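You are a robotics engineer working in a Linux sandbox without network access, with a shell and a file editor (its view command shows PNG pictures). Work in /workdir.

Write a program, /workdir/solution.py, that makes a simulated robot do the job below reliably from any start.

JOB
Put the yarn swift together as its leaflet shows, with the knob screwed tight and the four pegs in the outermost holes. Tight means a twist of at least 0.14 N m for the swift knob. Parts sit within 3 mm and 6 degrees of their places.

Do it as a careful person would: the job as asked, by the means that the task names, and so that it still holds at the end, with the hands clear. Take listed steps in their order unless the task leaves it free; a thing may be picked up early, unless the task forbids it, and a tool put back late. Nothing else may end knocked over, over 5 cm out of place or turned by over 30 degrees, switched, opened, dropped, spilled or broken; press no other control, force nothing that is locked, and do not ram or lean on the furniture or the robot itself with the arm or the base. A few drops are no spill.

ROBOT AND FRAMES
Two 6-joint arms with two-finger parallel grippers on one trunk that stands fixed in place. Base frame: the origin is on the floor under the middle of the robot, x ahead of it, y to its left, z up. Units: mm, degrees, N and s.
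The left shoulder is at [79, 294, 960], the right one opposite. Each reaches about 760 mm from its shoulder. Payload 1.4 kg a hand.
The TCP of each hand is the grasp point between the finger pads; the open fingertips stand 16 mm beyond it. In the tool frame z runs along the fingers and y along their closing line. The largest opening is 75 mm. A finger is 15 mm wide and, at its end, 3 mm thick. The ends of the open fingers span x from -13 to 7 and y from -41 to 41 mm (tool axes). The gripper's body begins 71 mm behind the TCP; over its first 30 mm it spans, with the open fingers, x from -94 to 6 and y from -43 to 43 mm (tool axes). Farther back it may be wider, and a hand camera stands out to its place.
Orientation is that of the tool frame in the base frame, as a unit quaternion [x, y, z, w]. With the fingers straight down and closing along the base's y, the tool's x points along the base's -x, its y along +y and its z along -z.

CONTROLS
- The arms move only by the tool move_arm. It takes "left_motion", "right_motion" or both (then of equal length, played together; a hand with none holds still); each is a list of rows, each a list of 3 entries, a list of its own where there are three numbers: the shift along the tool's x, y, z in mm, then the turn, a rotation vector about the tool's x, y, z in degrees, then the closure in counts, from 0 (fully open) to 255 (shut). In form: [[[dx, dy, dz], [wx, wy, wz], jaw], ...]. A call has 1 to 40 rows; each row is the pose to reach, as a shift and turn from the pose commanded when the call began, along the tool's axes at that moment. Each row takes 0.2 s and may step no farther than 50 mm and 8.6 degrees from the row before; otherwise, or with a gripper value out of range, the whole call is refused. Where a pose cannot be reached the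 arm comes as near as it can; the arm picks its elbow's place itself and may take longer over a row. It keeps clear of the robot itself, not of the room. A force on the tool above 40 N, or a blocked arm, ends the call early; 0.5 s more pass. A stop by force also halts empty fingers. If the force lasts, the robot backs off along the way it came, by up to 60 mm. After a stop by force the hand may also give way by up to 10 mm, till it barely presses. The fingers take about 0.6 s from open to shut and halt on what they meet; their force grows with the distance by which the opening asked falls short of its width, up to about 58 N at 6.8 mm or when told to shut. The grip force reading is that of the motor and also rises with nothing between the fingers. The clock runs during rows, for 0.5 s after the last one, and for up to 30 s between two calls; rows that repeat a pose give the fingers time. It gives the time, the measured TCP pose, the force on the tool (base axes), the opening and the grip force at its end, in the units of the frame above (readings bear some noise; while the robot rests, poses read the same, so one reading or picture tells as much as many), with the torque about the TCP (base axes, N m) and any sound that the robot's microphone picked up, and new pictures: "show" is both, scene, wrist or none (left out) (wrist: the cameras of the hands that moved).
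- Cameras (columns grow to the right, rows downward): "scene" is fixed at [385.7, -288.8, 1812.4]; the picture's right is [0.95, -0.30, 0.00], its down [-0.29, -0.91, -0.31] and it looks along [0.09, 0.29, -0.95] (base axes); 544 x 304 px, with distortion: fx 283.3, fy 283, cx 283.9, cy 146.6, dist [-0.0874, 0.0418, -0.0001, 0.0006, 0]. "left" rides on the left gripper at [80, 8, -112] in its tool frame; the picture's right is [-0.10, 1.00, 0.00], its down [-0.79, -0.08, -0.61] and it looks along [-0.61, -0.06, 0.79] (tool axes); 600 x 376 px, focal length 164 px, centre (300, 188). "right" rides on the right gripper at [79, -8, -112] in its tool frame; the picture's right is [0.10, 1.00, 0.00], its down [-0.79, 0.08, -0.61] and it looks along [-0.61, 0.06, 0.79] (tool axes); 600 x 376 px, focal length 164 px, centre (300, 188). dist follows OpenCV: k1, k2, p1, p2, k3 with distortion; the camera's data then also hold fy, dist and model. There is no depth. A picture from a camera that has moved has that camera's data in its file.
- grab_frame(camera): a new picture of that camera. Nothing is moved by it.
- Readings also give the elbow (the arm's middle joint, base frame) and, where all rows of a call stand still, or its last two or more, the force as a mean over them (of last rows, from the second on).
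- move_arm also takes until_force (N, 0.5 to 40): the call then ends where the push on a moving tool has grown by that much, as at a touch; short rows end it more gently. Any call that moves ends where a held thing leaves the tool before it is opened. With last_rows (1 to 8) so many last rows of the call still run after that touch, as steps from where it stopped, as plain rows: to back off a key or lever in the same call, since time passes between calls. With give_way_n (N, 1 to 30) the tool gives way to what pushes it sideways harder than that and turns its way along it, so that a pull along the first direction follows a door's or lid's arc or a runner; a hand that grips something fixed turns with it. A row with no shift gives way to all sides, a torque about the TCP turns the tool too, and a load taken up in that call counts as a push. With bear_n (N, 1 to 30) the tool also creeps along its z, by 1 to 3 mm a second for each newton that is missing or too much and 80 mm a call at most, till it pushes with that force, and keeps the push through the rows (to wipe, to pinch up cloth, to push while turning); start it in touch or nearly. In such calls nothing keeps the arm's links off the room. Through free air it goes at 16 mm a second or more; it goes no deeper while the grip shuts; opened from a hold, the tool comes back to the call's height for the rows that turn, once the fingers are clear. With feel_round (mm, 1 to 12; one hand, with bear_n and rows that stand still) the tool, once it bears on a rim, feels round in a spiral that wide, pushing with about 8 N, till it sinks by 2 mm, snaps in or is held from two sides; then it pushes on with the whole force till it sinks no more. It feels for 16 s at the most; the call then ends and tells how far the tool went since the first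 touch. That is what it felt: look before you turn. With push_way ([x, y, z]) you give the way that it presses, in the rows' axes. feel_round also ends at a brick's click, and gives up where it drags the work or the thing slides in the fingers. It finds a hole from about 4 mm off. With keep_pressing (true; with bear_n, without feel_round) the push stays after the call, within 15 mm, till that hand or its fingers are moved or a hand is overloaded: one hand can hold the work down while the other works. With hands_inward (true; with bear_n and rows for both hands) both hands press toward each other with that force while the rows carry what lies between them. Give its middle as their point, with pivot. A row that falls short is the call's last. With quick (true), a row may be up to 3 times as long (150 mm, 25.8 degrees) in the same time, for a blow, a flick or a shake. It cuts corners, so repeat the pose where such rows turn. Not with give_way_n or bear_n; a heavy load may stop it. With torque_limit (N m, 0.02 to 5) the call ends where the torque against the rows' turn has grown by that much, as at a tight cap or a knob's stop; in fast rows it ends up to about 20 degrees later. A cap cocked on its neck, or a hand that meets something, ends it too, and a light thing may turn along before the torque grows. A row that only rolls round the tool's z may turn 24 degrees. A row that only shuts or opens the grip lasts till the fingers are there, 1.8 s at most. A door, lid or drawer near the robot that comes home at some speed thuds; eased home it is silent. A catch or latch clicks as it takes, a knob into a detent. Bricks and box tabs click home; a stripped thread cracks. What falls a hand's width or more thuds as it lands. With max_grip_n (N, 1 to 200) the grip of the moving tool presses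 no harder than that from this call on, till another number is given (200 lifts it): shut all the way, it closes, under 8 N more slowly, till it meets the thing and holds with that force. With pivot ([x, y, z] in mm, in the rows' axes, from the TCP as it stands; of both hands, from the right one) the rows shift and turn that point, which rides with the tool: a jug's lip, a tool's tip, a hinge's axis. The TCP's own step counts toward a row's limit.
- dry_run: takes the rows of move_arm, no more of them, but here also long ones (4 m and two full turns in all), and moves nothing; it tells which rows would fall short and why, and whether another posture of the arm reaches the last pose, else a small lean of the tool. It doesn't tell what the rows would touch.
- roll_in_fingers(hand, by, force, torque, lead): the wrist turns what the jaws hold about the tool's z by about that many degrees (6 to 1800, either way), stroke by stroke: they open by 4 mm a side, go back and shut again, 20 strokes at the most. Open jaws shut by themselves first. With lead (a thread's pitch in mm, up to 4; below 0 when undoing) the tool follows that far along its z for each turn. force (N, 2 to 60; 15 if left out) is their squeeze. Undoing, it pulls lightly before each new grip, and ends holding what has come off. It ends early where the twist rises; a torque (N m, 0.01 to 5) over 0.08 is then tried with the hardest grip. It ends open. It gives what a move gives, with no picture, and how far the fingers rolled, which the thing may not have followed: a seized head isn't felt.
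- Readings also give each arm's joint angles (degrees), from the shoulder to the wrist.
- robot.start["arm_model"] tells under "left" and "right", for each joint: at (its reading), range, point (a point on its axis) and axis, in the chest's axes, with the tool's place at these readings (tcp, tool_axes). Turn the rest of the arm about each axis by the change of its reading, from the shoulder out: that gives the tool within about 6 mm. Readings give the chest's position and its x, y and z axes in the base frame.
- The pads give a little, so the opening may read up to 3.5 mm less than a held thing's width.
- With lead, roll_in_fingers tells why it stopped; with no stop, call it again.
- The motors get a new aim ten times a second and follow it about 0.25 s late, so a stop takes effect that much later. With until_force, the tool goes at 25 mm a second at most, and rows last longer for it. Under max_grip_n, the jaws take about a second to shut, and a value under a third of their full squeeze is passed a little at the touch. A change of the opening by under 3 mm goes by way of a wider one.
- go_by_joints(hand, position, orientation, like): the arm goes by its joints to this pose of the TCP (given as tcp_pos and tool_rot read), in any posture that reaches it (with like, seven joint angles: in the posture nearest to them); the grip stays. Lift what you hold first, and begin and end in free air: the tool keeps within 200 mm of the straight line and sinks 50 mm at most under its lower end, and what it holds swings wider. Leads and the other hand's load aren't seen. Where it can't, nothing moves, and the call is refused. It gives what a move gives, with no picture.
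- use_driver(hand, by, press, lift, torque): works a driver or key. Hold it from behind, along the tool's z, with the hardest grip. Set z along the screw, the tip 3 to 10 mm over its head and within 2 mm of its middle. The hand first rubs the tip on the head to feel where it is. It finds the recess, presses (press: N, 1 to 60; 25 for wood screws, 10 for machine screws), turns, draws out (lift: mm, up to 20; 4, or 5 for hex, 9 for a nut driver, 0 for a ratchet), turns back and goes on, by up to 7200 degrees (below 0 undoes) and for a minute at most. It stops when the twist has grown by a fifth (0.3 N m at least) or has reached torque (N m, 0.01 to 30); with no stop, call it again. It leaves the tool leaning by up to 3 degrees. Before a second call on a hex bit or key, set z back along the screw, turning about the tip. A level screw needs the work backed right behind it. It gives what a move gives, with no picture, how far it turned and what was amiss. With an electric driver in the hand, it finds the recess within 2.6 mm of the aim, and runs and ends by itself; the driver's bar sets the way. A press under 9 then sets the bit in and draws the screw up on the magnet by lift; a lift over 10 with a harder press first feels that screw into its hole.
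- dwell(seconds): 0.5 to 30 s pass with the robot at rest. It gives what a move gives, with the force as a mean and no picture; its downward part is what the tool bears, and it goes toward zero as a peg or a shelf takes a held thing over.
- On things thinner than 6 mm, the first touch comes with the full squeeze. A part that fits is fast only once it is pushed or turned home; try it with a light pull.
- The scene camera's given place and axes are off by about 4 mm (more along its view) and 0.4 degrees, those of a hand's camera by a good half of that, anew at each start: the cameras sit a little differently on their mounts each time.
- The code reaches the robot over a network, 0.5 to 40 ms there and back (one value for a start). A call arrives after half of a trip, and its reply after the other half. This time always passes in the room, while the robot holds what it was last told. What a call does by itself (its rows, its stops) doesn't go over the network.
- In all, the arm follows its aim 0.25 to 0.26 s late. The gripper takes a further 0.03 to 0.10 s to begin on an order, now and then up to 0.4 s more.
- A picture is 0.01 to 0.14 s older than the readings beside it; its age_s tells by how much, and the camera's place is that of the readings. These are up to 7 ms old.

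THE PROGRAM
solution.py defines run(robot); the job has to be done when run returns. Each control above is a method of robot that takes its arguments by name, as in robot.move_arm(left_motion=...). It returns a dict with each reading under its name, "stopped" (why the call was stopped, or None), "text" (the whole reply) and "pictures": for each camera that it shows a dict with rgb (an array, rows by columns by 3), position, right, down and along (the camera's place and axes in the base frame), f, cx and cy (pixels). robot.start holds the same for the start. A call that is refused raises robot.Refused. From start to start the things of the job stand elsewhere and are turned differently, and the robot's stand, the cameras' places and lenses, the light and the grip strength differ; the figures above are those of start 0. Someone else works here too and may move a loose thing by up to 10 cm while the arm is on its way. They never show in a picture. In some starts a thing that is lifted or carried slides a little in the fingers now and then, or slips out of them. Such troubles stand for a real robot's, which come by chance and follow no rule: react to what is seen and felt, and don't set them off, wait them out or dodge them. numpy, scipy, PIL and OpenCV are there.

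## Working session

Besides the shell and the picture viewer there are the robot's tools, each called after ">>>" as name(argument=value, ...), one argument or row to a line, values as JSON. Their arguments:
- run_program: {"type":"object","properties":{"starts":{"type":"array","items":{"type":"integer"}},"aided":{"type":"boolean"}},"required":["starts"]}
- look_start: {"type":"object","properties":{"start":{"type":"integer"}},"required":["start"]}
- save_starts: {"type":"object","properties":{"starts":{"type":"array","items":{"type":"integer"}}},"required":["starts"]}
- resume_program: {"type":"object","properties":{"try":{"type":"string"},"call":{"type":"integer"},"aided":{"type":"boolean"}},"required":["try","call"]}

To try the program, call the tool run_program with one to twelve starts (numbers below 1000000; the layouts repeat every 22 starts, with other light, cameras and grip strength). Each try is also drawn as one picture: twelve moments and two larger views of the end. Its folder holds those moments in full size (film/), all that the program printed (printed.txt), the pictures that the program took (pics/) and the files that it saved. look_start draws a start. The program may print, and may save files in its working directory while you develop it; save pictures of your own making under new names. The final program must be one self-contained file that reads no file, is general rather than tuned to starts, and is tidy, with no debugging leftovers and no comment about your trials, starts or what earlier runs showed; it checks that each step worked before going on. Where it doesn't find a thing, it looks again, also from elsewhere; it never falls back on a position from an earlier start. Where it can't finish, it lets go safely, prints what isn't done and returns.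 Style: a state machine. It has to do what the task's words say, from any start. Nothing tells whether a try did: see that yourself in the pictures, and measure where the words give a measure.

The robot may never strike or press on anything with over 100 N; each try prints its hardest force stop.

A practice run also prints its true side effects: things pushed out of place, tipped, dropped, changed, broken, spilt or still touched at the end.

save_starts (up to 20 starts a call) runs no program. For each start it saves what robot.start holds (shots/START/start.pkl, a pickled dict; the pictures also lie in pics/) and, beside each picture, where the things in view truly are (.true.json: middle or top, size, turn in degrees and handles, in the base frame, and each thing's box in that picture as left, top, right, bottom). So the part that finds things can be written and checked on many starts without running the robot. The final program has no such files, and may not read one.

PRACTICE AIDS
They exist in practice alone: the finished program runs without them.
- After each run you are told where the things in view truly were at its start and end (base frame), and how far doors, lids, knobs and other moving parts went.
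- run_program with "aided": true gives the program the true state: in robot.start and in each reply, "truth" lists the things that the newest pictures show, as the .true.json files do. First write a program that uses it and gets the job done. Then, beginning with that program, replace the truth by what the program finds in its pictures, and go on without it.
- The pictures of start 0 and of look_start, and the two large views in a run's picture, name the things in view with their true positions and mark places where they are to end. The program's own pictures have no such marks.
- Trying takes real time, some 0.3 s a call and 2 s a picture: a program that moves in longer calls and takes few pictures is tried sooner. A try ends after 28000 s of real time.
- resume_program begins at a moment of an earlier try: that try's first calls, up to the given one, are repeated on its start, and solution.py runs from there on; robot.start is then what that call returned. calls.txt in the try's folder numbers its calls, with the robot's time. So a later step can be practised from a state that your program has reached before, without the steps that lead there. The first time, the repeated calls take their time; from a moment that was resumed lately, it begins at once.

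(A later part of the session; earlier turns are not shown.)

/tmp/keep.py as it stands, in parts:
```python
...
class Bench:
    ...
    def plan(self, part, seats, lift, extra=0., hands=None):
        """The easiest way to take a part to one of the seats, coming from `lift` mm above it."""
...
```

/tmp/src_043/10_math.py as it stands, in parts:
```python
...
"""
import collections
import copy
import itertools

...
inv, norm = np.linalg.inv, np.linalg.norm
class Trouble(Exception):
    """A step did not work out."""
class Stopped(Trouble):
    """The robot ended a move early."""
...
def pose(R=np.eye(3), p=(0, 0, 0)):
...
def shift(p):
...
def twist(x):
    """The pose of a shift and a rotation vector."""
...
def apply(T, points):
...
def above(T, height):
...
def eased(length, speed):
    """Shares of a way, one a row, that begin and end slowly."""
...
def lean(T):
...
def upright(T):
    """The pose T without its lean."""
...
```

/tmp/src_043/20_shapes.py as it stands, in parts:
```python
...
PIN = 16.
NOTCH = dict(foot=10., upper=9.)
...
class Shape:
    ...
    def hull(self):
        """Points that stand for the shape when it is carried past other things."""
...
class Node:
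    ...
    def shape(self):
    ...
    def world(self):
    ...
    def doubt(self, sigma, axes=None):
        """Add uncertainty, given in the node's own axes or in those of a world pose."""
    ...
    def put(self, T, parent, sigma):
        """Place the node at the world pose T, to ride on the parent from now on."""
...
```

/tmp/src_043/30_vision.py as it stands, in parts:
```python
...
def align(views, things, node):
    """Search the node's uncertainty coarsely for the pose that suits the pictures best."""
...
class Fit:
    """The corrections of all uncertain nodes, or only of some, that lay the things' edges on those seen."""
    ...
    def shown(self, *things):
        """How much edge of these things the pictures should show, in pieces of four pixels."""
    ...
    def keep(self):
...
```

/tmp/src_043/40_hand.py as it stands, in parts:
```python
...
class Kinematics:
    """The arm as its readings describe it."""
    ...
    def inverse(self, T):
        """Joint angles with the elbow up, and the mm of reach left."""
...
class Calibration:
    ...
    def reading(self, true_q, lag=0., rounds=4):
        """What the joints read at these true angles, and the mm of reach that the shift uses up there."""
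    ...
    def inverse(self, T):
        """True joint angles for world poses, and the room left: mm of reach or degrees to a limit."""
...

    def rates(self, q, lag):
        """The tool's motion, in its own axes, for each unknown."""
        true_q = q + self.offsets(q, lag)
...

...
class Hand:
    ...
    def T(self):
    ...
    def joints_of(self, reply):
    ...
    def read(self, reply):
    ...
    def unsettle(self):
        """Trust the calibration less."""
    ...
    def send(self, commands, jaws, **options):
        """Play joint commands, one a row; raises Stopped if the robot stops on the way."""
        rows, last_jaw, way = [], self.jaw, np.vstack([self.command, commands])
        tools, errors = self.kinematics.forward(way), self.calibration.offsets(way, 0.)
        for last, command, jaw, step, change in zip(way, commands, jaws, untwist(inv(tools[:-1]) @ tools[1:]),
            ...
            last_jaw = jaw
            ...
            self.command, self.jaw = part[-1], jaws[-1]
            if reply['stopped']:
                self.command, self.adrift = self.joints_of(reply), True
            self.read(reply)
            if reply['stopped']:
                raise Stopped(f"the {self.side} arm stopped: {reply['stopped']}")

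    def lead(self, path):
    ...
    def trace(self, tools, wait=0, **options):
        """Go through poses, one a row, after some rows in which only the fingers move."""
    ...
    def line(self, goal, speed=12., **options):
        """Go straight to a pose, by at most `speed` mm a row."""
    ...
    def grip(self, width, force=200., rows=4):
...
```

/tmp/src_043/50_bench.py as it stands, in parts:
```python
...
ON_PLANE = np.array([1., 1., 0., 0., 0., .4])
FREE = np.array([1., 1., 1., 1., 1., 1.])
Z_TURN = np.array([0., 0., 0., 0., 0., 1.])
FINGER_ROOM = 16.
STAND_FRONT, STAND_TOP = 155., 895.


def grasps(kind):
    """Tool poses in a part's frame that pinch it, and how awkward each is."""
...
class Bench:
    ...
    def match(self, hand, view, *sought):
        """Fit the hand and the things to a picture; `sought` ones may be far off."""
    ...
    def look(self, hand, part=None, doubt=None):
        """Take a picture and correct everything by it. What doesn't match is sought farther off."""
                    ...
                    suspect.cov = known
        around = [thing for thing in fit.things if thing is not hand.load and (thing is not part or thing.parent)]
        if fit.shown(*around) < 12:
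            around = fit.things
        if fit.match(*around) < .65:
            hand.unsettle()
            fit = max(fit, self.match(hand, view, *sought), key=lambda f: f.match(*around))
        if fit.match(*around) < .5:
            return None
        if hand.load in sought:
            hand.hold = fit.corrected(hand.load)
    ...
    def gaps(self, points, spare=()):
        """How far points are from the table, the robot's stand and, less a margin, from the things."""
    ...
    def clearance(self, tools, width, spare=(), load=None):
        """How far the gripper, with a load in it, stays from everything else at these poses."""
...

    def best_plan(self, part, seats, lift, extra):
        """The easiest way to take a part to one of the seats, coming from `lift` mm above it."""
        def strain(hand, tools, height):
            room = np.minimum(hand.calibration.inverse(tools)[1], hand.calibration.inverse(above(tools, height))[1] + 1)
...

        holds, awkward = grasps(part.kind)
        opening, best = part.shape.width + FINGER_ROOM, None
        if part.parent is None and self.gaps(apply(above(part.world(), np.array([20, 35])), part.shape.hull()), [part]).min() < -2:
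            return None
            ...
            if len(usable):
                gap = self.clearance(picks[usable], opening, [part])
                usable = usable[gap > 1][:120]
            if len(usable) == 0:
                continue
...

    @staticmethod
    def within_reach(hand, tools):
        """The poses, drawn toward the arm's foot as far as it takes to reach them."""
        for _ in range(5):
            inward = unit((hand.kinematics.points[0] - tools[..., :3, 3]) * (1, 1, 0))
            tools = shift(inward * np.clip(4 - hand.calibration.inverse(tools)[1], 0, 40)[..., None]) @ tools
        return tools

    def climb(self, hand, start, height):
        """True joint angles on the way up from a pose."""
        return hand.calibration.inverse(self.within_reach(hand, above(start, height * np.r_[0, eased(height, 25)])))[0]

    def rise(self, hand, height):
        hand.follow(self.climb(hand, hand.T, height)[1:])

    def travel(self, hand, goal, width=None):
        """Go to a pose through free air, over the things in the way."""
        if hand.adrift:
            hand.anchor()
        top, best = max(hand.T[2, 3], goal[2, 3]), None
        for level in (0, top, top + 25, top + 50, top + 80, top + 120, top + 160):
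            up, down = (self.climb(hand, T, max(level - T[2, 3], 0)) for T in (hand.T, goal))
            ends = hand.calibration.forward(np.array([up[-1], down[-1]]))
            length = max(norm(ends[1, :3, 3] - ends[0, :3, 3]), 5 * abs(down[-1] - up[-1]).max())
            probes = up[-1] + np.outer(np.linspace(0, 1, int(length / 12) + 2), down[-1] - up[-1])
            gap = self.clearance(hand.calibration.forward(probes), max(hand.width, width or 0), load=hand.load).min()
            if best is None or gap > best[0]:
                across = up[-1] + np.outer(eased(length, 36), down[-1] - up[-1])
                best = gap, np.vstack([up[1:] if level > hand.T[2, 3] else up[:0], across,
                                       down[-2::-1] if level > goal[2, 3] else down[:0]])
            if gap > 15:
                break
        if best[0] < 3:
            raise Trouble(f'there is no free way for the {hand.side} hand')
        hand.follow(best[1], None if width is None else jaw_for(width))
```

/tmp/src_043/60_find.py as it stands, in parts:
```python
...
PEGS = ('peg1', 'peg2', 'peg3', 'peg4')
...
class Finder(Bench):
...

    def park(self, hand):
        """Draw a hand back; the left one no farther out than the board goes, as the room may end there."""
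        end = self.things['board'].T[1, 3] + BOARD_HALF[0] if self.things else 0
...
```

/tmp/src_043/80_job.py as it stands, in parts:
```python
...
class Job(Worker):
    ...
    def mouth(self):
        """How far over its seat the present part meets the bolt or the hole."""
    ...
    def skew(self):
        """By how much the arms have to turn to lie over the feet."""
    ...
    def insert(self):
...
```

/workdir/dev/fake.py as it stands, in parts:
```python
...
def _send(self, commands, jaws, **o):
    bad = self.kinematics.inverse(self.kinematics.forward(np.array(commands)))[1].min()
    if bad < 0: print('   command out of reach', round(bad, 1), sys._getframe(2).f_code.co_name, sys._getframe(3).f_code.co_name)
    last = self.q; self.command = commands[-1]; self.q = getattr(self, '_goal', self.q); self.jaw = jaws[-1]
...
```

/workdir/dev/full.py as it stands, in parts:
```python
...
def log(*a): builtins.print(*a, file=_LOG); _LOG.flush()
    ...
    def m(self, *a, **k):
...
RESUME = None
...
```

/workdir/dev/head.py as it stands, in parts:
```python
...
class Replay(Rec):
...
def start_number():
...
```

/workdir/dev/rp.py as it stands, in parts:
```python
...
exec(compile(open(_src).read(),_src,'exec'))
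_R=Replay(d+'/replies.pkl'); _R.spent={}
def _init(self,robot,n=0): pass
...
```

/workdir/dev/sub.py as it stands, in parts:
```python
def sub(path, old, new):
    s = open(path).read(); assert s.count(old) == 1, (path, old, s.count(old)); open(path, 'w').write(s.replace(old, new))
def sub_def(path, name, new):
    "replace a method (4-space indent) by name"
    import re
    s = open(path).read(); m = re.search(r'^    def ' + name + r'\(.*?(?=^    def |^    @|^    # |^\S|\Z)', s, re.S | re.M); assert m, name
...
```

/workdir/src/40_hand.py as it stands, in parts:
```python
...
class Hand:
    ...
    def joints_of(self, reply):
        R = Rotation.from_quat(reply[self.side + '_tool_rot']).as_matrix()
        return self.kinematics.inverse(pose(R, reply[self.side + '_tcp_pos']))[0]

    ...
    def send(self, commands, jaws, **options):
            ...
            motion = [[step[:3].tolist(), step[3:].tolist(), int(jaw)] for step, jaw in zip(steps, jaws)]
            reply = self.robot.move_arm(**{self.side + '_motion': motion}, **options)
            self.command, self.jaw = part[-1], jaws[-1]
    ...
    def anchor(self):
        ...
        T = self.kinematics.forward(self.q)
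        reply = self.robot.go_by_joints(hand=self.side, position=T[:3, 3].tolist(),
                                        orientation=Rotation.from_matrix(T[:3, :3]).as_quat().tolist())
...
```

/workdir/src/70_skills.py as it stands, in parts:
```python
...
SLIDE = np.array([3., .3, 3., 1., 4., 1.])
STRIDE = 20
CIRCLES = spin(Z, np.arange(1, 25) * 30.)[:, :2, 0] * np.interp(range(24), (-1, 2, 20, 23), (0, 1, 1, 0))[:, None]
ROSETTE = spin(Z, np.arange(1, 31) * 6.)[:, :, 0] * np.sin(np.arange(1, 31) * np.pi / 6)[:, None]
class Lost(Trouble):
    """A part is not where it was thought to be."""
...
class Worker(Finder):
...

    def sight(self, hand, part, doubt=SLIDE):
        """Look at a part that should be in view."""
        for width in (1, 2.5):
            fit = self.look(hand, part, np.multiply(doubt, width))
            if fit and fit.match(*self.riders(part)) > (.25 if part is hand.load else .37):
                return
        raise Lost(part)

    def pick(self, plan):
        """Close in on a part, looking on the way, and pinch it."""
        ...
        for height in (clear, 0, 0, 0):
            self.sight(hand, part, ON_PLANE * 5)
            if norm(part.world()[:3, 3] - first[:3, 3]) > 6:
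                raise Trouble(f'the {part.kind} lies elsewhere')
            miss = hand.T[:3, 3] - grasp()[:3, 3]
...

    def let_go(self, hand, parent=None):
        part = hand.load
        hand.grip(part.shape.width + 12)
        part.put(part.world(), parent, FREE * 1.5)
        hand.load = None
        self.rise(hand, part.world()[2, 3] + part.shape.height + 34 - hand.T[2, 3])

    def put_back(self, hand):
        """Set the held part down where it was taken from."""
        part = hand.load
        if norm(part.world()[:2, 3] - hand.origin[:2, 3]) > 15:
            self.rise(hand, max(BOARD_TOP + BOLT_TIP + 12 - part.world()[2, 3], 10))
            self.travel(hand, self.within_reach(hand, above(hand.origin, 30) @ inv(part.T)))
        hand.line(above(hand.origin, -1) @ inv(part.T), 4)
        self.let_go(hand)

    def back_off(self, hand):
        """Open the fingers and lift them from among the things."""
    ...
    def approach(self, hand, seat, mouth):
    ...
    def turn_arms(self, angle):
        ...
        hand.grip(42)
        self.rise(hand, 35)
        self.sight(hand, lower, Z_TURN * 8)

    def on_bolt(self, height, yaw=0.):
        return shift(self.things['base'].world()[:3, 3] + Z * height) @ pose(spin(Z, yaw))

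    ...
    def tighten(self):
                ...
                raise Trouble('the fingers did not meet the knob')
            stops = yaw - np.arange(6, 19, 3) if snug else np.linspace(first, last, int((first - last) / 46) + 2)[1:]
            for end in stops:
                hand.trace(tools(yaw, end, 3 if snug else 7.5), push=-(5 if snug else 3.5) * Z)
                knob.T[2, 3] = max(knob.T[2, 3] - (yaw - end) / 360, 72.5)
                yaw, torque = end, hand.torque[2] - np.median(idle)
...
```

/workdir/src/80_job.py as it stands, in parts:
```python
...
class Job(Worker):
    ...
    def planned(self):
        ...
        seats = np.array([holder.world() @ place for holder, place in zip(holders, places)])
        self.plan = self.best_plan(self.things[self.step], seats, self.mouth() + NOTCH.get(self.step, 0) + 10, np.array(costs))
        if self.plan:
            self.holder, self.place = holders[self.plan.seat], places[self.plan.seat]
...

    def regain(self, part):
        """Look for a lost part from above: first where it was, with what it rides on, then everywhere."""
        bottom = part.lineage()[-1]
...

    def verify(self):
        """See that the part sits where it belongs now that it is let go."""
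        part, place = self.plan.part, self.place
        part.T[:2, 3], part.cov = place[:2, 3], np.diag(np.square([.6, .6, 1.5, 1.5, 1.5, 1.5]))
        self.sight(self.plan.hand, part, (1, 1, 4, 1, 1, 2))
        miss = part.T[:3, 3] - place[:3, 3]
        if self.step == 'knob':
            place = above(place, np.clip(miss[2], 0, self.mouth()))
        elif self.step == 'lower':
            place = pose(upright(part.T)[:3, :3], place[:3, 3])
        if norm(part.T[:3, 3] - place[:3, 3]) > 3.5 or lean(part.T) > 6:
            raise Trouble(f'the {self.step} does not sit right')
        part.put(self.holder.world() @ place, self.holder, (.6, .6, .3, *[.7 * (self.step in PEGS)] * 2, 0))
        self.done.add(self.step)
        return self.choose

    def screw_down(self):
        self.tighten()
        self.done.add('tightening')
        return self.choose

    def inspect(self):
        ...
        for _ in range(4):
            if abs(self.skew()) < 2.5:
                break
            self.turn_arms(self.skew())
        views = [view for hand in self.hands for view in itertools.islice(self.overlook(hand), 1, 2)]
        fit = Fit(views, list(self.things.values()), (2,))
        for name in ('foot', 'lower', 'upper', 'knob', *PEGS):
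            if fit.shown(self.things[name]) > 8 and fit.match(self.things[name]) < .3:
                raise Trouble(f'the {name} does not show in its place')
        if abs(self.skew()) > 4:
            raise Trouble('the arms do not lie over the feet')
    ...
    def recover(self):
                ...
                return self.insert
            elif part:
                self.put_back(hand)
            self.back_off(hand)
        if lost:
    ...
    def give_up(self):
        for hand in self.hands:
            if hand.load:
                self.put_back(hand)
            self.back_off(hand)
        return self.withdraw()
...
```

```bash
cd /workdir; python - <<'E'
s=open('dev/rp.py').read()
s=s.replace("_R=Replay(d+'/replies.pkl'); _R.spent={}","""_n=int(os.environ.get('FROM',0)); _R=Replay(d+'/replies.pkl',_n); _R.spent={}
if _n: RESUME={start_number(): os.path.basename(d)+f'/state_{_n}.pkl'}""")
open('dev/rp.py','w').write(s)
E
FROM=352 WATCH="[353,415]" OLD=1 python dev/rp.py 044_start7 dev/xlag.py
```

```text
353 travel step [-14.38 -35.4   49.66 -28.    25.08  39.54] err [-0.    0.16 -0.46 -0.21 -0.3  -0.25] lag [-0.2  -1.14  0.8  -0.14  0.78  0.59] mm [ 2.6 -1.7  1.5]
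355 pick   step [ 0.16  1.12  4.14 -4.62  0.51  0.46] err [ 0.1   0.35 -0.55  0.02  0.11  0.06] lag [-0.07  0.29  0.88 -0.36  0.54  0.43] mm [ 2.2 -1.3  0.6]
357 pick   step [  0.16   4.92   7.98 -12.63   0.     0.08] err [-0.03 -0.03 -0.1  -0.48  0.03 -0.01] lag [0.09 0.66 0.44 0.09 0.51 0.44] mm [ 2.5 -0.6  1.3]
359 pick   step [-0.01 -0.23  0.35  0.35 -0.11 -0.02] err [ 0.15  0.26 -0.44  0.21  0.26  0.11] lag [-0.01 -0.62  0.85  0.08  0.01  0.28] mm [ 1.2 -0.8  0.3]
363 approa step [-0.03 -2.5  -2.72  5.21 -0.01 -0.03] err [ 0.1   0.08 -0.   -0.27 -0.02  0.02] lag [-0.09 -1.08 -0.44  0.61  0.03  0.31] mm [ 0.8 -1.1 -0.2]
364 travel step [-10.63   1.94 -14.37   3.   -30.94 -51.53] err [ 0.28  0.33 -0.28  0.2  -0.06  0.02] lag [-0.45  0.3  -0.17 -0.54 -0.32 -0.36] mm [-0.1 -2.6 -1.3]
366 hover  step [-0.54  0.44  2.52 -3.71 -0.27  0.1 ] err [ 0.19 -0.08 -0.21  0.01  0.09 -0.25] lag [-0.47  0.65  0.56 -0.36 -0.45  0.09] mm [ 0.9 -1.3  1.9]
368 hover  step [-0.21  0.35  0.75 -0.69 -0.08  0.16] err [ 0.07  0.14 -0.28  0.09 -0.5  -0.11] lag [-0.4   0.51  0.71 -0.44 -0.01  0.3 ] mm [ 0.6 -2.1  0.5]
370 hover  step [-0.15 -0.16  0.58 -0.41  0.29  0.15] err [ 0.07  0.3  -0.22 -0.19 -0.09 -0.06] lag [-0.41 -0.47  0.71 -0.21  0.43  0.37] mm [ 1.4 -1.1 -0.7]
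372 hover  step [-0.07 -0.26  0.22  0.23  0.18  0.09] err [-0.15  0.22 -0.3  -0.17 -0.26 -0.13] lag [-0.22 -1.05  0.86  0.3   0.72  0.5 ] mm [2.1 0.3 0.4]
374 hover  step [ 0.17 -0.21  0.16  0.25  0.27  0.14] err [-0.12  0.13 -0.04 -0.2  -0.13  0.04] lag [ 0.09 -1.17  0.63  0.53  0.79  0.44] mm [ 1.   0.4 -0.4]
375 plug   step [ 0.13  0.6   1.59 -2.07  0.14 -0.03] err [ 0.07  0.09 -0.89  0.46  0.21  0.13] lag [ 0.1   0.4   1.26 -0.81  0.54  0.24] mm [ 2.7 -0.5  3.7]
376 plug   step [-0.06 -0.09  0.88 -0.45 -0.19 -0.12] err [-0.09  0.15 -0.63  0.03 -0.42 -0.5 ] lag [ 0.3  -0.38  0.69 -0.17  0.63  0.74] mm [ 3.  -0.5  2.6]
378 plug   step [0.1  0.27 0.16 0.18 0.34 0.51] err [-0.03  0.21 -0.46  0.12 -0.47 -0.28] lag [ 0.24 -0.31  0.54 -0.11  0.69  0.52] mm [ 1.6 -1.1  0.9]
380 plug   step [-0.01 -0.93  1.46 -0.42  0.56  0.48] err [-0.02  0.29 -0.38 -0.07 -0.19 -0.04] lag [ 0.24 -0.68  0.44 -0.02  0.41  0.28] mm [ 1.8 -0.6  0.1]
382 approa step [-0.01 -0.86 -1.85  2.71 -0.   -0.01] err [ 0.34  0.49 -0.26  0.    0.06 -0.05] lag [ 0.01 -1.5  -0.2   0.35  0.33  0.31] mm [ 0.4 -2.7 -2.4]
384 hover  step [-0.09 -0.81 -0.19  0.76  0.37  0.17] err [-0.07  0.36 -0.3   0.19 -0.2  -0.16] lag [-0.01 -1.55 -0.03  0.16  0.65  0.48] mm [ 0.5  0.  -1.3]
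386 hover  step [-0.01 -0.07  0.78 -0.83  0.36  0.2 ] err [-0.06 -0.11 -0.54  0.16 -0.24 -0.15] lag [ 0.02 -1.39  0.88 -0.52  0.83  0.61] mm [ 2.2 -0.4  3.9]
388 hover  step [-0.02  0.15  0.77 -0.45  0.33  0.16] err [ 0.12 -0.17 -0.36 -0.29  0.28  0.16] lag [-0.06 -0.38  0.82 -0.16  0.44  0.4 ] mm [ 3.  -0.8  4. ]
390 hover  step [-0.02  0.15  0.46  0.24 -0.28 -0.16] err [ 0.07 -0.06 -0.52  0.01  0.12  0.12] lag [-0.11  0.1   1.03  0.12 -0.21 -0.04] mm [ 2.6 -0.7  3.6]
392 hover  step [ 0.    0.12  0.48  0.01 -0.07 -0.14] err [-0.02  0.23 -0.57  0.09 -0.08  0.07] lag [-0.1   0.09  1.07  0.04 -0.17 -0.22] mm [ 2.3 -0.5  1.4]
393 plug   step [ 0.02  0.5   2.12 -2.37  0.08 -0.06] err [ 0.02  0.25 -0.55 -0.21 -0.25 -0.23] lag [-0.08  0.3   0.9  -0.12  0.2  -0.02] mm [ 3.3 -1.2  1.7]
394 plug   step [-0.02 -0.26  0.54  0.22  0.26  0.23] err [ 0.07  0.3  -0.59 -0.07 -0.36 -0.35] lag [ 0.17 -0.69  0.64  0.13  0.57  0.59] mm [ 2.8 -1.8  1.3]
396 plug   step [-0.18 -0.11  0.37  0.08  0.07  0.49] err [-0.03  0.09 -0.25 -0.2  -0.36 -0.45] lag [ 0.24 -0.46  0.31  0.25  0.58  0.69] mm [ 1.9 -0.8  1.1]
398 plug   step [-0.02 -0.81  1.32 -0.23  0.54  0.53] err [ 0.01  0.3  -0.59 -0.04 -0.33 -0.26] lag [ 0.22 -0.7   0.63 -0.04  0.56  0.49] mm [ 2.8 -1.3  1.2]
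400 approa step [-0.01 -0.79 -1.69  2.49 -0.   -0.01] err [-0.01  0.7  -0.72  0.48 -0.15 -0.09] lag [ 0.21 -1.7   0.24 -0.15  0.7   0.56] mm [ 1.1 -0.5 -2.1]
402 hover  step [ 0.13 -1.17  0.35  0.59  0.7   0.56] err [ 0.18  0.07 -0.26 -0.19 -0.06 -0.02] lag [ 0.1  -1.23  0.58  0.5   0.64  0.48] mm [ 1.7 -1.9  1.4]
404 hover  step [-0.05  0.14  0.97 -0.7   0.38  0.09] err [ 0.08 -0.04 -0.78  0.28 -0.14 -0.09] lag [ 0.   -0.42  1.18 -0.62  0.73  0.56] mm [ 2.7 -1.5  4.5]
406 hover  step [-0.06  0.15  0.95 -0.48  0.06  0.11] err [ 0.03 -0.27 -0.17 -0.5  -0.02  0.05] lag [-0.05  0.26  0.61  0.    0.73  0.48] mm [ 2.9 -0.8  4.1]
408 hover  step [-0.06  0.21  0.19  0.42  0.01 -0.12] err [ 0.14 -0.13  0.11 -0.19  0.14  0.21] lag [-0.18  0.59  0.47  0.47  0.58 -0.  ] mm [ 0.1 -0.9  0.7]
410 hover  step [-0.09  0.04  0.    0.2  -0.06 -0.12] err [ 0.02  0.4  -0.08  0.07  0.01  0.06] lag [-0.2   0.2   0.53  0.39  0.4  -0.18] mm [-0.3 -0.1 -2.8]
411 plug   step [-0.02  0.34  1.62 -2.36 -0.01 -0.06] err [-0.01  0.22 -0.67  0.09 -0.    0.04] lag [-0.19  0.3   1.03 -0.43  0.38 -0.24] mm [ 2.9 -0.5  2.1]
412 plug   step [ 0.   -0.22  0.67 -0.08  0.01 -0.04] err [-0.    0.33 -0.5   0.02 -0.43 -0.35] lag [ 0.23 -0.71  0.54 -0.15  0.65  0.58] mm [ 2.  -1.3  0.3]
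414 plug   step [-0.2   0.79  1.18 -1.86 -0.15 -0.19] err [ 0.4   0.08  0.03 -0.56  0.15  0.16] lag [-0.26  0.5   0.37  0.24  0.09 -0.02] mm [ 1.3 -3.2  0.1]
```

```bash
cd /workdir; cat > dev/t36.py <<'E'
import glob,pickle,sys
src=''.join(open(f).read() for f in sorted(glob.glob('/workdir/src/[1-4]*.py'))); exec(src)
np.set_printoptions(suppress=True,precision=2,linewidth=220)
def rr(path):
    with open(path,'rb') as f:
        try:
            while True: yield pickle.load(f)
        except EOFError: return
D={}
for d in sorted(glob.glob('/workdir/runs/04[34]_*')):
    for n,name,kw,r in rr(d+'/replies.pkl'):
        def rd(side): return pose(Rotation.from_quat(r[side+'_tool_rot']).as_matrix(), r[side+'_tcp_pos'])
        if name=='start':
            K={s:Kinematics(r,s) for s in ('left','right')}; C={s:rd(s) for s in K}; Q={s:K[s].inverse(rd(s))[0] for s in K}; continue
        if name=='go_by_joints': C[kw['hand']]=rd(kw['hand']); continue
        if name!='move_arm': continue
        s='left' if 'left_motion' in kw else 'right'; m=kw[s+'_motion']
        Ts=C[s]@twist([a+b for a,b,_ in m]); cq=K[s].inverse(np.concatenate([C[s][None],Ts]))[0]; C[s]=Ts[-1]
        q=K[s].inverse(rd(s))[0]
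        if r['stopped']: C[s]=rd(s)
        elif any('out of reach' in k for k in r): break
        else: D.setdefault((d.split('/')[-1],s),[]).append(dict(n=n,cq=cq,q=q,q0=Q[s],w=r[s+'_width'],jaw=m[-1][2],z=r[s+'_tcp_pos'][2]))
        Q[s]=q
pickle.dump(D,open('/tmp/fr.pkl','wb'))
def final(cq,j):
    "length and direction of the last monotonic stretch"
    d=np.diff(cq[:,j]); d=d[abs(d)>.02]
    if not len(d): return 0
    s=np.sign(d[-1]); k=len(d)
    while k>0 and np.sign(d[k-1])==s: k-=1
    return d[k:].sum()
for (run,s),L in D.items():
    o=f'{run:12s}{s[0]} '
    for j in range(6):
        for sg in (-1,1):
            v=[x['cq'][-1,j]-x['q'][j] for x in L if x['jaw']<250 and sg*final(x['cq'],j)>2.]
            o+=f'{np.median(v):5.2f}±{np.std(v):.2f}'.replace('0.','.') +' ' if len(v)>2 else '    -    '
        o+='|'
    print(o)
E
python dev/t36.py
```

```text
043_start17 l -.19±.11  .20±.11 |-.63±.17  .71±.20 |-.77±.32  .37±.24 |-.34±.29  .50±.15 |-.20±.11  .25±.04 |-.44±.14  .44±.12 |
043_start17 r -.32±.08  .16±.06 |-.85±.28  .81±.21 |-.58±.30  .35±.29 |-.33±.28  .50±.27 |-.52±.16  .27±.15 |-.34±.09  .33±.10 |
043_start21 l -.18±.11  .20±.16 |-.93±.23  .66±.24 |-.53±.46  .46±.30 |-.31±.30  .54±.32 |-.40±.07  .38±.13 |-.39±.11  .45±.14 |
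043_start21 r -.17±.15  .30±.06 |-.87±.24  .82±.25 |-.60±.21  .42±.53 |-.49±.27  .42±.22 |-.46±.16  .34±.17 |-.49±.25  .37±.14 |
043_start3  l -.05±.13  .23±.10 |-.66±.23  .70±.14 |-.77±.24  .43±.16 |-.57±.21  .39±.14 |    -     .30±.17 |-.42±.10  .60±.23 |
043_start3  r -.26±.11  .08±.09 |-.81±.22  .71±.18 |-.57±.22  .33±.39 |-.34±.30  .45±.17 |-.36±.14  .32±.13 |-.44±.17  .47±.19 |
043_start4  l -.34±.11  .21±.13 |-.60±.21  .68±.16 |-.93±.42  .37±.18 |-.40±.11  .35±.31 |-.48±.07  .29±.13 |-.40±.11  .34±.12 |
043_start4  r -.28±.10  .14±.08 |-.76±.33  .90±.18 |-.57±.33  .30±.50 |-.46±.40  .43±.26 |-.43±.13  .41±.15 |-.47±.18  .42±.14 |
044_start10 l -.42±.11  .20±.09 |-.61±.24  .76±.17 |-.90±.20  .32±.18 |-.19±.28  .61±.14 |-.44±.12  .22±.11 |-.41±.16  .48±.15 |
044_start10 r -.26±.13  .15±.07 |-.99±.35  .59±.15 |-.43±.26  .35±.43 |-.48±.36  .53±.20 |-.32±.14  .38±.17 |-.44±.18  .19±.26 |
044_start11 l -.14±.11  .29±.08 |-.63±.19  .75±.26 |-.80±.39  .43±.31 |-.48±.32  .39±.29 |-.42±.10  .33±.18 |-.29±.17  .44±.14 |
044_start11 r -.19±.10  .26±.09 |-.91±.22  .80±.21 |-.75±.32  .26±.32 |-.33±.26  .55±.28 |-.38±.09  .50±.13 |-.44±.21  .34±.17 |
044_start12 l -.33±.09  .31±.14 |-.75±.28  .79±.13 |-.72±.27  .45±.22 |-.51±.27  .48±.24 |-.32±.05  .45±.13 |-.23±.14  .40±.19 |
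044_start12 r -.26±.20  .14±.08 |-.92±.26  .65±.21 |-.57±.24  .43±.40 |-.54±.35  .35±.23 |-.48±.16  .43±.19 |-.42±.13  .37±.14 |
044_start13 l -.13±.07  .18±.07 |-.80±.28  .76±.26 |-.67±.42  .52±.33 |-.50±.34  .33±.31 |-.37±.06  .35±.11 |-.42±.07  .48±.17 |
044_start13 r -.30±.11  .27±.10 |-.97±.24  .76±.15 |-.64±.65  .61±.27 |-.44±.27  .35±.44 |-.39±.15  .36±.10 |-.39±.12  .31±.07 |
044_start14 l -.25±.15  .22±.08 |-.69±.26  .68±.24 |-.69±.57  .42±.28 |-.70±.26  .65±.30 |-.58±.08  .32±.07 |-.42±.12  .33±.17 |
044_start14 r -.26±.10  .22±.12 |-.97±.26  .87±.45 |-.82±.79  .31±.55 |-.24±.45  .64±.54 |-.60±.11  .26±.15 |-.43±.19  .39±.12 |
044_start15 l -.13±.20  .20±.09 |-.69±.32  .97±.37 |-.91±.78  .33±.54 |-.47±.42  .71±.48 |-.44±.17  .44±.13 |-.32±.22  .43±.16 |
044_start15 r -.24±.17  .28±.13 |-.81±.42  .67±.20 |-.63±.52  .28±.51 |-.40±.33  .50±.31 |-.52±.15  .49±.17 |-.40±.28  .38±.18 |
044_start16 l -.27±.12  .17±.12 |-.60±.22  .97±.30 |-.75±.47  .46±.29 |-.53±.44  .49±.41 |-.28±.14  .36±.12 |-.42±.14  .48±.16 |
044_start16 r -.23±.19  .39±.08 |-.72±.23  .87±.25 |-.63±.46  .36±.58 |-.44±.41  .37±.37 |-.41±.14  .39±.15 |-.34±.14  .34±.25 |
044_start18 l -.12±.09  .28±.07 |-1.00±.27  .39±.40 |-.06±.46  .77±.65 |-.33±.64  .28±.34 |-.49±.16  .32±.14 |-.52±.20  .67±.19 |
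044_start18 r -.33±.09  .30±.10 |-.78±.34  .71±.22 |-.67±.28  .18±.28 |-.33±.23  .49±.16 |-.62±.13  .41±.11 |-.57±.09  .30±.15 |
044_start5  r -.26±.06  .16±.06 |-.82±.19  .85±.11 |-.71±.25  .37±.27 |-.43±.24  .42±.22 |-.52±.15  .42±.11 |-.45±.16  .34±.14 |
044_start5  l     -        -    |    -        -    |    -        -    |    -        -    |    -        -    |    -        -    |
044_start6  l -.23±.10  .32±.07 |-.65±.30  .60±.13 |-.62±.73  .39±.31 |-.42±.23  .47±.54 |-.54±.13  .25±.12 |-.36±.17  .40±.09 |
044_start6  r -.17±.09  .27±.06 |-.82±.25  .71±.23 |-.50±.40  .32±.27 |-.39±.31  .37±.34 |-.44±.13  .58±.17 |-.39±.12  .38±.17 |
044_start7  l -.28±.14  .17±.08 |-.92±.28  .58±.35 |-.24±.53  .72±.39 |-.25±.31  .40±.40 |-.41±.19  .43±.17 |-.15±.20  .58±.19 |
044_start7  r -.19±.14  .22±.14 |-.58±.30  .87±.33 |-.86±.78  .01±.55 |-.21±.35  .44±.42 |-.38±.18  .39±.14 |-.40±.23  .43±.17 |
044_start8  l -.21±.10  .26±.15 |-.59±.17  .83±.28 |-.76±.45  .39±.41 |-.52±.40  .55±.21 |-.50±.10  .31±.14 |-.48±.18  .32±.16 |
044_start8  r -.28±.09  .23±.07 |-.82±.19  .86±.22 |-.93±.50  .10±.43 |-.22±.34  .41±.40 |-.43±.10  .37±.07 |-.22±.11  .33±.12 |
```

```bash
cd /workdir; cat > dev/t37.py <<'E'
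import glob,pickle,sys,numpy as np
np.set_printoptions(suppress=True,precision=2,linewidth=220)
D=pickle.load(open('/tmp/fr.pkl','rb'))
FR=np.array([[-.2, -1., -.45, -.35, -.38, -.33], [.25, .62, .35, .33, .48, .33]])
S={}
for (run,s),L in D.items():
    names={}
    for l in open(f'/workdir/runs/{run}/log.txt'):
        w=l.split()
        if len(w)>3 and w[0].isdigit() and w[1] in 'lr' and w[2] in('hover','pick','overlook','verify'):
            heavy=w[2]=='hover' and any(k in l for k in (' foot ',' lower ',' upper '))
            if not heavy: names[int(w[0])-1]=w[2]
    seq=[]
    for x in L:
        if x['n'] not in names: continue
        cq=x['cq']; lag=cq[-1]-x['q']; mv=x['q']-x['q0']; dirs=np.zeros(6)
        for j in range(6):
            d=np.diff(cq[:,j]); d=d[abs(d)>.02]
            if not len(d): continue
            sg=np.sign(d[-1]); k=len(d)
            while k>0 and np.sign(d[k-1])==sg: k-=1
            if k==0 and mv[j]*sg>.15 or abs(d[k:].sum())>2.5: dirs[j]=sg
        seq.append((names[x['n']],lag,dirs,abs(mv).max()))
    S[run,s]=seq
def ev(g,FR,gfar=None,both=0):
    E=[]
    for seq in S.values():
        b=np.zeros((2,6))
        for name,lag,dirs,size in seq:
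            i=(dirs>0).astype(int); e=np.where(dirs!=0,lag-FR[i,range(6)]-b[i,range(6)],np.nan)
            if name in('hover','pick') and size<8: E.append(e)
            e=np.nan_to_num(e).clip(-.8,.8)*(g if size<8 or gfar is None else gfar)
            b[i,range(6)]+=e; b[1-i,range(6)]+=e*(1-both)
    E=np.array(E); return np.sqrt(np.nanmean(E**2,0))
for sg in (-1,1):
    for nm,f in (('small',lambda z:z<8),('big',lambda z:z>=8)):
        A=np.array([np.where(d==sg,lag,np.nan) for seq in S.values() for n,lag,d,size in seq if f(size)]); print(sg,nm,np.nanmedian(A,0),np.nanstd(A,0),np.isfinite(A).sum(0))
for g in (0,.1,.2,.3,.5):
    for gf in (0,g/2,g):
        for both in (0,.5): print(g,gf,both,ev(g,FR,gf,both))
E
python dev/t37.py
```

```text
-1 small [-0.22 -1.01 -0.62 -0.42 -0.35 -0.31] [0.13 0.34 0.7  0.4  0.28 0.24] [148 146 151 509 144 120]
-1 big [-0.24 -0.82 -0.71 -0.41 -0.4  -0.4 ] [0.15 0.27 0.45 0.32 0.21 0.2 ] [167 219 255 358 256 280]
1 small [0.14 0.78 0.32 0.44 0.34 0.27] [0.16 0.29 0.46 0.41 0.2  0.17] [ 84 449 448 148 122 115]
1 big [0.22 0.75 0.37 0.47 0.38 0.37] [0.12 0.29 0.38 0.37 0.19 0.19] [315 340 334 225 215 180]
0 0 0 [0.15 0.34 0.54 0.41 0.26 0.19]
0 0 0.5 [0.15 0.34 0.54 0.41 0.26 0.19]
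0 0.0 0 [0.15 0.34 0.54 0.41 0.26 0.19]
0 0.0 0.5 [0.15 0.34 0.54 0.41 0.26 0.19]
0 0 0 [0.15 0.34 0.54 0.41 0.26 0.19]
0 0 0.5 [0.15 0.34 0.54 0.41 0.26 0.19]
0.1 0 0 [0.15 0.29 0.51 0.4  0.26 0.19]
0.1 0 0.5 [0.15 0.29 0.52 0.4  0.25 0.19]
0.1 0.05 0 [0.15 0.29 0.5  0.4  0.25 0.18]
0.1 0.05 0.5 [0.15 0.29 0.51 0.4  0.25 0.19]
0.1 0.1 0 [0.15 0.28 0.5  0.4  0.25 0.18]
0.1 0.1 0.5 [0.15 0.29 0.5  0.39 0.24 0.19]
0.2 0 0 [0.15 0.29 0.5  0.4  0.26 0.19]
0.2 0 0.5 [0.15 0.29 0.51 0.4  0.25 0.19]
0.2 0.1 0 [0.15 0.28 0.5  0.4  0.25 0.18]
0.2 0.1 0.5 [0.14 0.28 0.5  0.4  0.24 0.19]
0.2 0.2 0 [0.15 0.28 0.5  0.4  0.25 0.18]
0.2 0.2 0.5 [0.14 0.28 0.5  0.4  0.24 0.19]
0.3 0 0 [0.15 0.29 0.5  0.41 0.26 0.19]
0.3 0 0.5 [0.15 0.29 0.51 0.41 0.24 0.19]
0.3 0.15 0 [0.15 0.28 0.49 0.4  0.25 0.18]
0.3 0.15 0.5 [0.14 0.28 0.5  0.4  0.24 0.19]
0.3 0.3 0 [0.15 0.28 0.5  0.4  0.26 0.18]
0.3 0.3 0.5 [0.14 0.28 0.5  0.4  0.23 0.19]
0.5 0 0 [0.16 0.29 0.51 0.42 0.27 0.2 ]
0.5 0 0.5 [0.15 0.29 0.52 0.42 0.25 0.2 ]
0.5 0.25 0 [0.16 0.28 0.5  0.41 0.26 0.19]
0.5 0.25 0.5 [0.14 0.28 0.51 0.41 0.23 0.19]
0.5 0.5 0 [0.16 0.29 0.5  0.41 0.27 0.19]
0.5 0.5 0.5 [0.14 0.28 0.51 0.41 0.23 0.19]
```

```bash
cd /workdir; cp -r src /tmp/src_044; python - <<'E'
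import sys; sys.path.insert(0,'dev')
from sub import *
H,B,F,S,J=('src/'+n for n in ('40_hand.py','50_bench.py','60_find.py','70_skills.py','80_job.py'))

# A: joint limits and rows that fall short
sub(H,"""        rows, last_jaw, way = [], self.jaw, np.vstack([self.command, commands])
""","""        commands = np.clip(commands, *(self.kinematics.limits + (.5, -.5)).T)
        rows, last_jaw, way = [], self.jaw, np.vstack([self.command, commands])
""")
sub(H,"""            if reply['stopped']:
                self.command, self.adrift = self.joints_of(reply), True
            self.read(reply)
            if reply['stopped']:
                raise Stopped(f"the {self.side} arm stopped: {reply['stopped']}")
""","""            stop = reply['stopped'] or 'out of reach' in reply['text'] and 'a row fell short'
            if stop:
                self.command, self.adrift = self.joints_of(reply), True
            self.read(reply)
            if stop:
                raise Stopped(f'the {self.side} arm stopped: {stop}')
""")
sub(H,"""    def rates(self, q, lag):
        \"\"\"The tool's motion""","""    def possible(self, true_q):
        \"\"\"The nearest true joint angles that lie within the joints' ranges.\"\"\"
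        read = self.reading(true_q, rounds=2)[0]
        return true_q + np.clip(read, *(self.kinematics.limits + (1.5, -1.5)).T) - read

    def rates(self, q, lag):
        \"\"\"The tool's motion""")
sub(B,"""        return hand.calibration.inverse(self.within_reach(hand, above(start, height * np.r_[0, eased(height, 25)])))[0]
""","""        tools = self.within_reach(hand, above(start, height * np.r_[0, eased(height, 25)]))
        return hand.calibration.possible(hand.calibration.inverse(tools)[0])
""")

# B: quality of a look
sub(B,"""        around = [thing for thing in fit.things if thing is not hand.load and (thing is not part or thing.parent)]
        if fit.shown(*around) < 12:
            around = fit.things
        if fit.match(*around) < .65:
            hand.unsettle()
            fit = max(fit, self.match(hand, view, *sought), key=lambda f: f.match(*around))
        if fit.match(*around) < .5:
            return None
""","""        resting = [thing for thing in fit.things if thing is not hand.load]
        around = [thing for thing in resting if thing is not part or thing.parent]

        def quality(f):
            return max((f.match(*things) for things in (around, resting) if f.shown(*things) > 12), default=f.match(*f.things))

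        if quality(fit) < .65:
            hand.unsettle()
            fit = max(fit, self.match(hand, view, *sought), key=quality)
        if quality(fit) < .5:
            return None
""")

# C: line of sight, I: other grasps after failures
sub(B,"""STAND_FRONT, STAND_TOP = 155., 895.
""","""STAND_FRONT, STAND_TOP = 155., 895.
LINE_OF_SIGHT = np.outer(np.linspace(.15, .9, 12), (80, 0, -112))
""")
sub(B,"""    def best_plan(self, part, seats, lift, extra):
        \"\"\"The easiest way to take a part to one of the seats, coming from `lift` mm above it.\"\"\"
""","""    def best_plan(self, part, seats, lift, extra, variety):
        \"\"\"The easiest way to take a part to one of the seats, coming from `lift` mm above it.

        The seats have extra costs. With some variety, a grasp that has failed isn't chosen over and over.
        \"\"\"
""")
sub(B,"""        holds, awkward = grasps(part.kind)
""","""        holds, awkward = grasps(part.kind)
        awkward = awkward + variety * np.random.default_rng(variety).random(len(holds))
""")
sub(B,"""                gap = self.clearance(picks[usable], opening, [part])
                usable = usable[gap > 1][:120]
""","""                cost[usable] += 4 * (self.gaps(apply(picks[usable], LINE_OF_SIGHT), [part]).min(1) < 3)
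                usable = usable[self.clearance(picks[usable], opening, [part]) > 1]
                usable = usable[np.argsort(cost[usable])][:120]
""")
sub(J,"""        self.plan = self.best_plan(self.things[self.step], seats, self.mouth() + NOTCH.get(self.step, 0) + 10, np.array(costs))
""","""        lift = self.mouth() + NOTCH.get(self.step, 0) + 10
        self.plan = self.best_plan(self.things[self.step], seats, lift, np.array(costs), self.failures[self.step] // 2 * 3)
""")
sub_def(S,'sight','''
    def sight(self, hand, part, doubt=SLIDE):
        """Look at a part: it has to show where it is thought to be, unless something hides that place."""
        for width in (1, 2.5):
            fit, riders = self.look(hand, part, np.multiply(doubt, width)), self.riders(part)
            if fit and (fit.shown(*riders) < 2 or fit.match(*riders) > (.25 if part is hand.load else .37)):
                return
        raise Lost(part)
''')

# D: a part to be picked may also lean
sub(S,"""STRIDE = 20
""","""LOOSE = np.array([5., 5., 1.5, 3., 3., 2.])
STRIDE = 20
""")
sub(S,"""            self.sight(hand, part, ON_PLANE * 5)
            if norm(part.world()[:3, 3] - first[:3, 3]) > 6:
""","""            self.sight(hand, part, (1.5, 1.5, 1, 4, 4, 0) if part.parent else LOOSE)
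            if norm(part.world()[:3, 3] - first[:3, 3]) > 6:
""")

# E: check before the hand leaves
sub_def(S,'let_go','''
    def let_go(self, hand, parent=None):
        part = hand.load
        hand.grip(part.shape.width + 12)
        part.put(part.world(), parent, FREE * 1.5)
        hand.load = None

    def leave(self, hand, part):
        """Lift the open fingers clear of a part."""
        top = apply(part.world(), part.shape.hull())[:, 2].max()
        self.rise(hand, max(top + 34 - hand.T[2, 3], 10))
''')
sub(S,"""        hand.line(above(hand.origin, -1) @ inv(part.T), 4)
        self.let_go(hand)
""","""        hand.line(above(hand.origin, -1) @ inv(part.T), 4)
        self.let_go(hand)
        self.leave(hand, part)
""")
sub_def(J,'verify','''
    def verify(self):
        """See that the part sits where it belongs now that it is let go."""
        hand, part, place = self.plan.hand, self.plan.part, self.place
        if self.step == 'knob':
            place = above(place, np.clip(part.T[2, 3] - place[2, 3], 0, self.mouth()))
        elif self.step == 'lower':
            place = pose(upright(part.T)[:3, :3], place[:3, 3])
        part.put(self.holder.world() @ place, self.holder, (.6, .6, .8, .7, .7, 1))
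        with self.rocking(self.holder if self.step in PEGS else None):
            self.sight(hand, part, (1, 1, 4, 1, 1, 2))
        self.leave(hand, part)
        if norm(part.T[:3, 3] - place[:3, 3]) > 4.5 or lean(part.T) > 6:
            raise Trouble(f'the {self.step} does not sit right')
        if self.step == 'lower':
            place = pose(upright(part.T)[:3, :3], place[:3, 3])
        part.put(self.holder.world() @ place, self.holder, (.6, .6, .3, *[.7 * (self.step in PEGS)] * 2, 0))
        self.done.add(self.step)
        return self.choose
''')

# F: pegs
sub_def(S,'plug','''
    @staticmethod
    @contextlib.contextmanager
    def rocking(arm):
        """For the time of a look, allow for an arm of the swift being pushed down at one end."""
        known = arm and arm.cov
        if arm:
            arm.doubt((0, 0, 0, 0, 1, 0))
        try:
            yield
        finally:
            if arm:
                arm.T, arm.cov = upright(arm.T), known

    def plug(self, hand, seat, arm):
        """Sweep the held peg's pin over the hole till it drops in, and push it home."""
        peg, sweep = hand.load, 3.5 * np.sin(np.linspace(0, 2 * np.pi, 13)[1:])

        def measure():
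            """The peg's offset from the hole, and how far it stands over its seat."""
            with self.rocking(arm):
                self.sight(hand, arm, (0, 0, 0, 0, 2, 0))
                offset = (peg.world() - seat())[:3, 3] * (1, 1, 0)
                return offset, self.miss(hand, seat)[2] if norm(offset) < 4 else np.inf

        depth = measure()[1] if norm(self.miss(hand, seat)[:3]) < PIN else np.inf
        for _ in range(3):
            if depth > 11.5:
                self.approach(hand, seat, PIN)
                hand.line(above(seat(), 9) @ inv(peg.T), 3)
            along, across = arm.world()[:3, :2].T
            aim_off = np.zeros(3)
            for aside in np.outer((0, 0, 1.3, -1.3), across):
                if depth > 11.5:
                    hand.trace(shift(np.outer(sweep, along) + aside + aim_off) @ above(seat(), 9) @ inv(peg.T))
                    offset, depth = measure()
                    aim_off = np.clip(aim_off + .7 * (aside - offset), -3.5, 3.5)
            for push in (3, 6):
                if depth < 11.5:
                    hand.line(above(seat(), -push) @ inv(peg.T), 3)
                    depth = measure()[1]
                    if depth < 2 + push / 3:
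                        return
        raise Trouble('the peg does not go into its hole')
''')
sub('src/10_math.py',"import collections\n","import collections\nimport contextlib\n")

# G: tightening
sub(S,"""            stops = yaw - np.arange(6, 19, 3) if snug else np.linspace(first, last, int((first - last) / 46) + 2)[1:]
            for end in stops:
                hand.trace(tools(yaw, end, 3 if snug else 7.5), push=-(5 if snug else 3.5) * Z)
""","""            pieces = int((first - last) / (46 if knob.T[2, 3] > 73.5 else 16)) + 1
            for end in yaw - np.arange(6, 19, 3) if snug else np.linspace(first, last, pieces + 1)[1:]:
                hand.trace(tools(yaw, end, 3 if snug else 7.5), push=-5 * Z)
""")
sub(S,"""                self.rise(hand, 35)
                return
            snug""","""                self.rise(hand, 35)
                self.sight(hand, knob, FREE)
                self.find_feet([self.view])
                return
            snug""")
sub(F,"""    def park(self, hand):
""","""    def find_feet(self, views):
        \"\"\"Measure anew how the feet lie, as they may have turned under the arms.\"\"\"
        base, lower, things = self.things['base'], self.things['lower'], list(self.things.values())
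        known, place = lower.cov, lower.T[:3, 3]
        lower.put(lower.world(), None, 0)
        base.doubt(Z_TURN * 18)
        align(views, things, base)
        Fit(views, things, (3, 2), base).keep()
        lower.T, lower.parent, lower.cov = pose(upright(inv(base.T) @ lower.T)[:3, :3], place), base, known

    def park(self, hand):
""")

# H: inspection
sub(J,"""            if abs(self.skew()) < 2.5:
""","""            if abs(self.skew()) < 2:
""")
sub(J,"""        fit = Fit(views, list(self.things.values()), (2,))
""","""        self.find_feet(views)
        fit = Fit(views, list(self.things.values()), (2,))
""")
sub(J,"        if abs(self.skew()) > 4:","        if abs(self.skew()) > 3.5:")

# a part that is already on the bolt or in its hole is left there
sub(J,"""    def regain(self, part):
""","""    def set_down(self, hand):
        \"\"\"Leave the held part on the bolt or in its hole if it has got that far, else put it back.\"\"\"
        part, miss = hand.load, self.miss(hand, self.seat)
        if norm(miss[:2]) < 5 and miss[2] < self.mouth() - 5:
            self.let_go(hand, self.holder)
            self.leave(hand, part)
        else:
            self.put_back(hand)

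    def regain(self, part):
""")
sub(J,"""            elif part:
                self.put_back(hand)
""","""            elif part:
                self.set_down(hand)
""")
sub(J,"""            if hand.load:
                self.put_back(hand)
""","""            if hand.load:
                self.set_down(hand)
""")
E
grep -n "out of reach\|allow a turn" -r runs/04*/log.txt | head -3; cat > /tmp/q3.py <<'E'
import pickle,sys,glob,collections,re
def rr(path):
    with open(path,'rb') as f:
        try:
            while True: yield pickle.load(f)
        except EOFError: return
c=collections.Counter()
for d in glob.glob('runs/04[34]*'):
  for n,name,kw,r in rr(f'{d}/replies.pkl'):
    for l in r['text'].split('\n') if 'text' in r else []:
        k=l.split(':')[0]
        if not re.match(r'(left|right)_|t$|chest',k): c[re.sub(r'[-\d.]+','#',l)[:150]]+=1
for k,v in c.most_common(): print(v,k)
E
python /tmp/q3.py
```

```text
2743 taken
2527 right joints allow a turn about the tool's z of: [#, #]
2133 left joints allow a turn about the tool's z of: [#, #]
28 left hand out of reach, approached as far as the arm can: row # (row #: joint # at its end (# is at the shoulder); short by # mm and # degrees)
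2 stopped in row # (right hand): the held thing left the tool; the commanded pose is now the measured one
```

```bash
cd /workdir; python - <<'E'
import sys; sys.path.insert(0,'dev')
from sub import *
S,J='src/70_skills.py','src/80_job.py'
sub(S,'''        """For the time of a look, allow for an arm of the swift being pushed down at one end."""
        known = arm and arm.cov
        if arm:
            arm.doubt((0, 0, 0, 0, 1, 0))
        try:
            yield
        finally:
            if arm:
                arm.T, arm.cov = upright(arm.T), known
''','''        """For the time of a look, allow for a bar being pushed down at one end."""
        known = bar.cov
        bar.doubt((0, 0, 0, 0, 1, 0))
        try:
            yield
        finally:
            bar.T, bar.cov = upright(bar.T), known
''')
sub(S,"def rocking(arm):","def rocking(bar):")
sub(J,"with self.rocking(self.holder if self.step in PEGS else None):","with self.rocking(self.holder):")
E
cat > /tmp/q3.py <<'E'
import pickle,sys,glob,collections,re
def rr(path):
    with open(path,'rb') as f:
        try:
            while True: yield pickle.load(f)
        except EOFError: return
for d in glob.glob('runs/04[34]*'):
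  for n,name,kw,r in rr(f'{d}/replies.pkl'):
    for l in r['text'].split('\n') if 'text' in r else []:
        if 'out of reach' in l: print(d[5:],n,l[56:])
    if name=='start' and d.endswith('t18'): print(r['arm_model']['left']['range'])
E
python /tmp/q3.py | head -40
```

```text
[[-148.0, 173.0], [-88.0, 118.0], [0.0, 0.0], [2.0, 175.0], [-88.0, 88.0], [2.0, 178.0], [-118.0, 118.0]]
044_start18 393 : row 9 (row 9: joint 4 at its end (1 is at the shoulder); short by 19.0 mm and 0.0 degrees)
044_start18 395 : row 1 (row 1: joint 4 at its end (1 is at the shoulder); short by 31.0 mm and 1.0 degrees)
044_start18 510 : row 10 (row 10: joint 4 at its end (1 is at the shoulder); short by 11.0 mm and 0.0 degrees)
044_start18 511 : row 1 (row 1: joint 4 at its end (1 is at the shoulder); short by 32.0 mm and 1.0 degrees)
044_start18 514 : row 3 (row 3: joint 4 at its end (1 is at the shoulder); short by 37.0 mm and 1.0 degrees)
044_start18 530 : row 10 (row 10: joint 4 at its end (1 is at the shoulder); short by 9.0 mm and 3.0 degrees)
044_start18 532 : row 1 (row 1: joint 4 at its end (1 is at the shoulder); short by 30.0 mm and 1.0 degrees)
044_start18 534 : row 1 (row 1: joint 4 at its end (1 is at the shoulder); short by 19.0 mm and 7.0 degrees)
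044_start18 536 : row 1 (row 1: joint 4 at its end (1 is at the shoulder); short by 34.0 mm and 1.0 degrees)
044_start18 539 : row 1 (row 1: joint 4 at its end (1 is at the shoulder); short by 21.0 mm and 7.0 degrees)
044_start18 542 : row 1 (row 1: joint 4 at its end (1 is at the shoulder); short by 19.0 mm and 8.0 degrees)
044_start18 544 : row 1 (row 1: joint 4 at its end (1 is at the shoulder); short by 30.0 mm and 1.0 degrees)
044_start18 546 : row 1 (row 1: joint 4 at its end (1 is at the shoulder); short by 20.0 mm and 7.0 degrees)
044_start18 548 : row 1 (row 1: joint 4 at its end (1 is at the shoulder); short by 24.0 mm and 1.0 degrees)
044_start18 551 : row 1 (row 1: joint 4 at its end (1 is at the shoulder); short by 21.0 mm and 7.0 degrees)
044_start18 554 : row 1 (row 1: joint 4 at its end (1 is at the shoulder); short by 20.0 mm and 6.0 degrees)
044_start18 557 : row 1 (row 1: joint 4 at its end (1 is at the shoulder); short by 21.0 mm and 4.0 degrees)
044_start18 571 : row 1 (row 1: joint 4 at its end (1 is at the shoulder); short by 31.0 mm and 3.0 degrees)
044_start18 573 : row 1 (row 1: joint 4 at its end (1 is at the shoulder); short by 32.0 mm and 2.0 degrees)
044_start18 576 : row 1 (row 1: joint 4 at its end (1 is at the shoulder); short by 25.0 mm and 7.0 degrees)
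044_start18 579 : row 1 (row 1: joint 4 at its end (1 is at the shoulder); short by 27.0 mm and 5.0 degrees)
044_start18 582 : row 1 (row 1: joint 4 at its end (1 is at the shoulder); short by 29.0 mm and 5.0 degrees)
044_start18 596 : row 1 (row 1: joint 4 at its end (1 is at the shoulder); short by 35.0 mm and 2.0 degrees)
044_start18 598 : row 1 (row 1: joint 4 at its end (1 is at the shoulder); short by 33.0 mm and 2.0 degrees)
044_start18 601 : row 1 (row 1: joint 4 at its end (1 is at the shoulder); short by 27.0 mm and 7.0 degrees)
044_start18 604 : row 1 (row 1: joint 4 at its end (1 is at the shoulder); short by 30.0 mm and 4.0 degrees)
044_start18 607 : row 1 (row 1: joint 4 at its end (1 is at the shoulder); short by 36.0 mm and 6.0 degrees)
044_start18 620 : row 1 (row 1: joint 4 at its end (1 is at the shoulder); short by 40.0 mm and 2.0 degrees)
```

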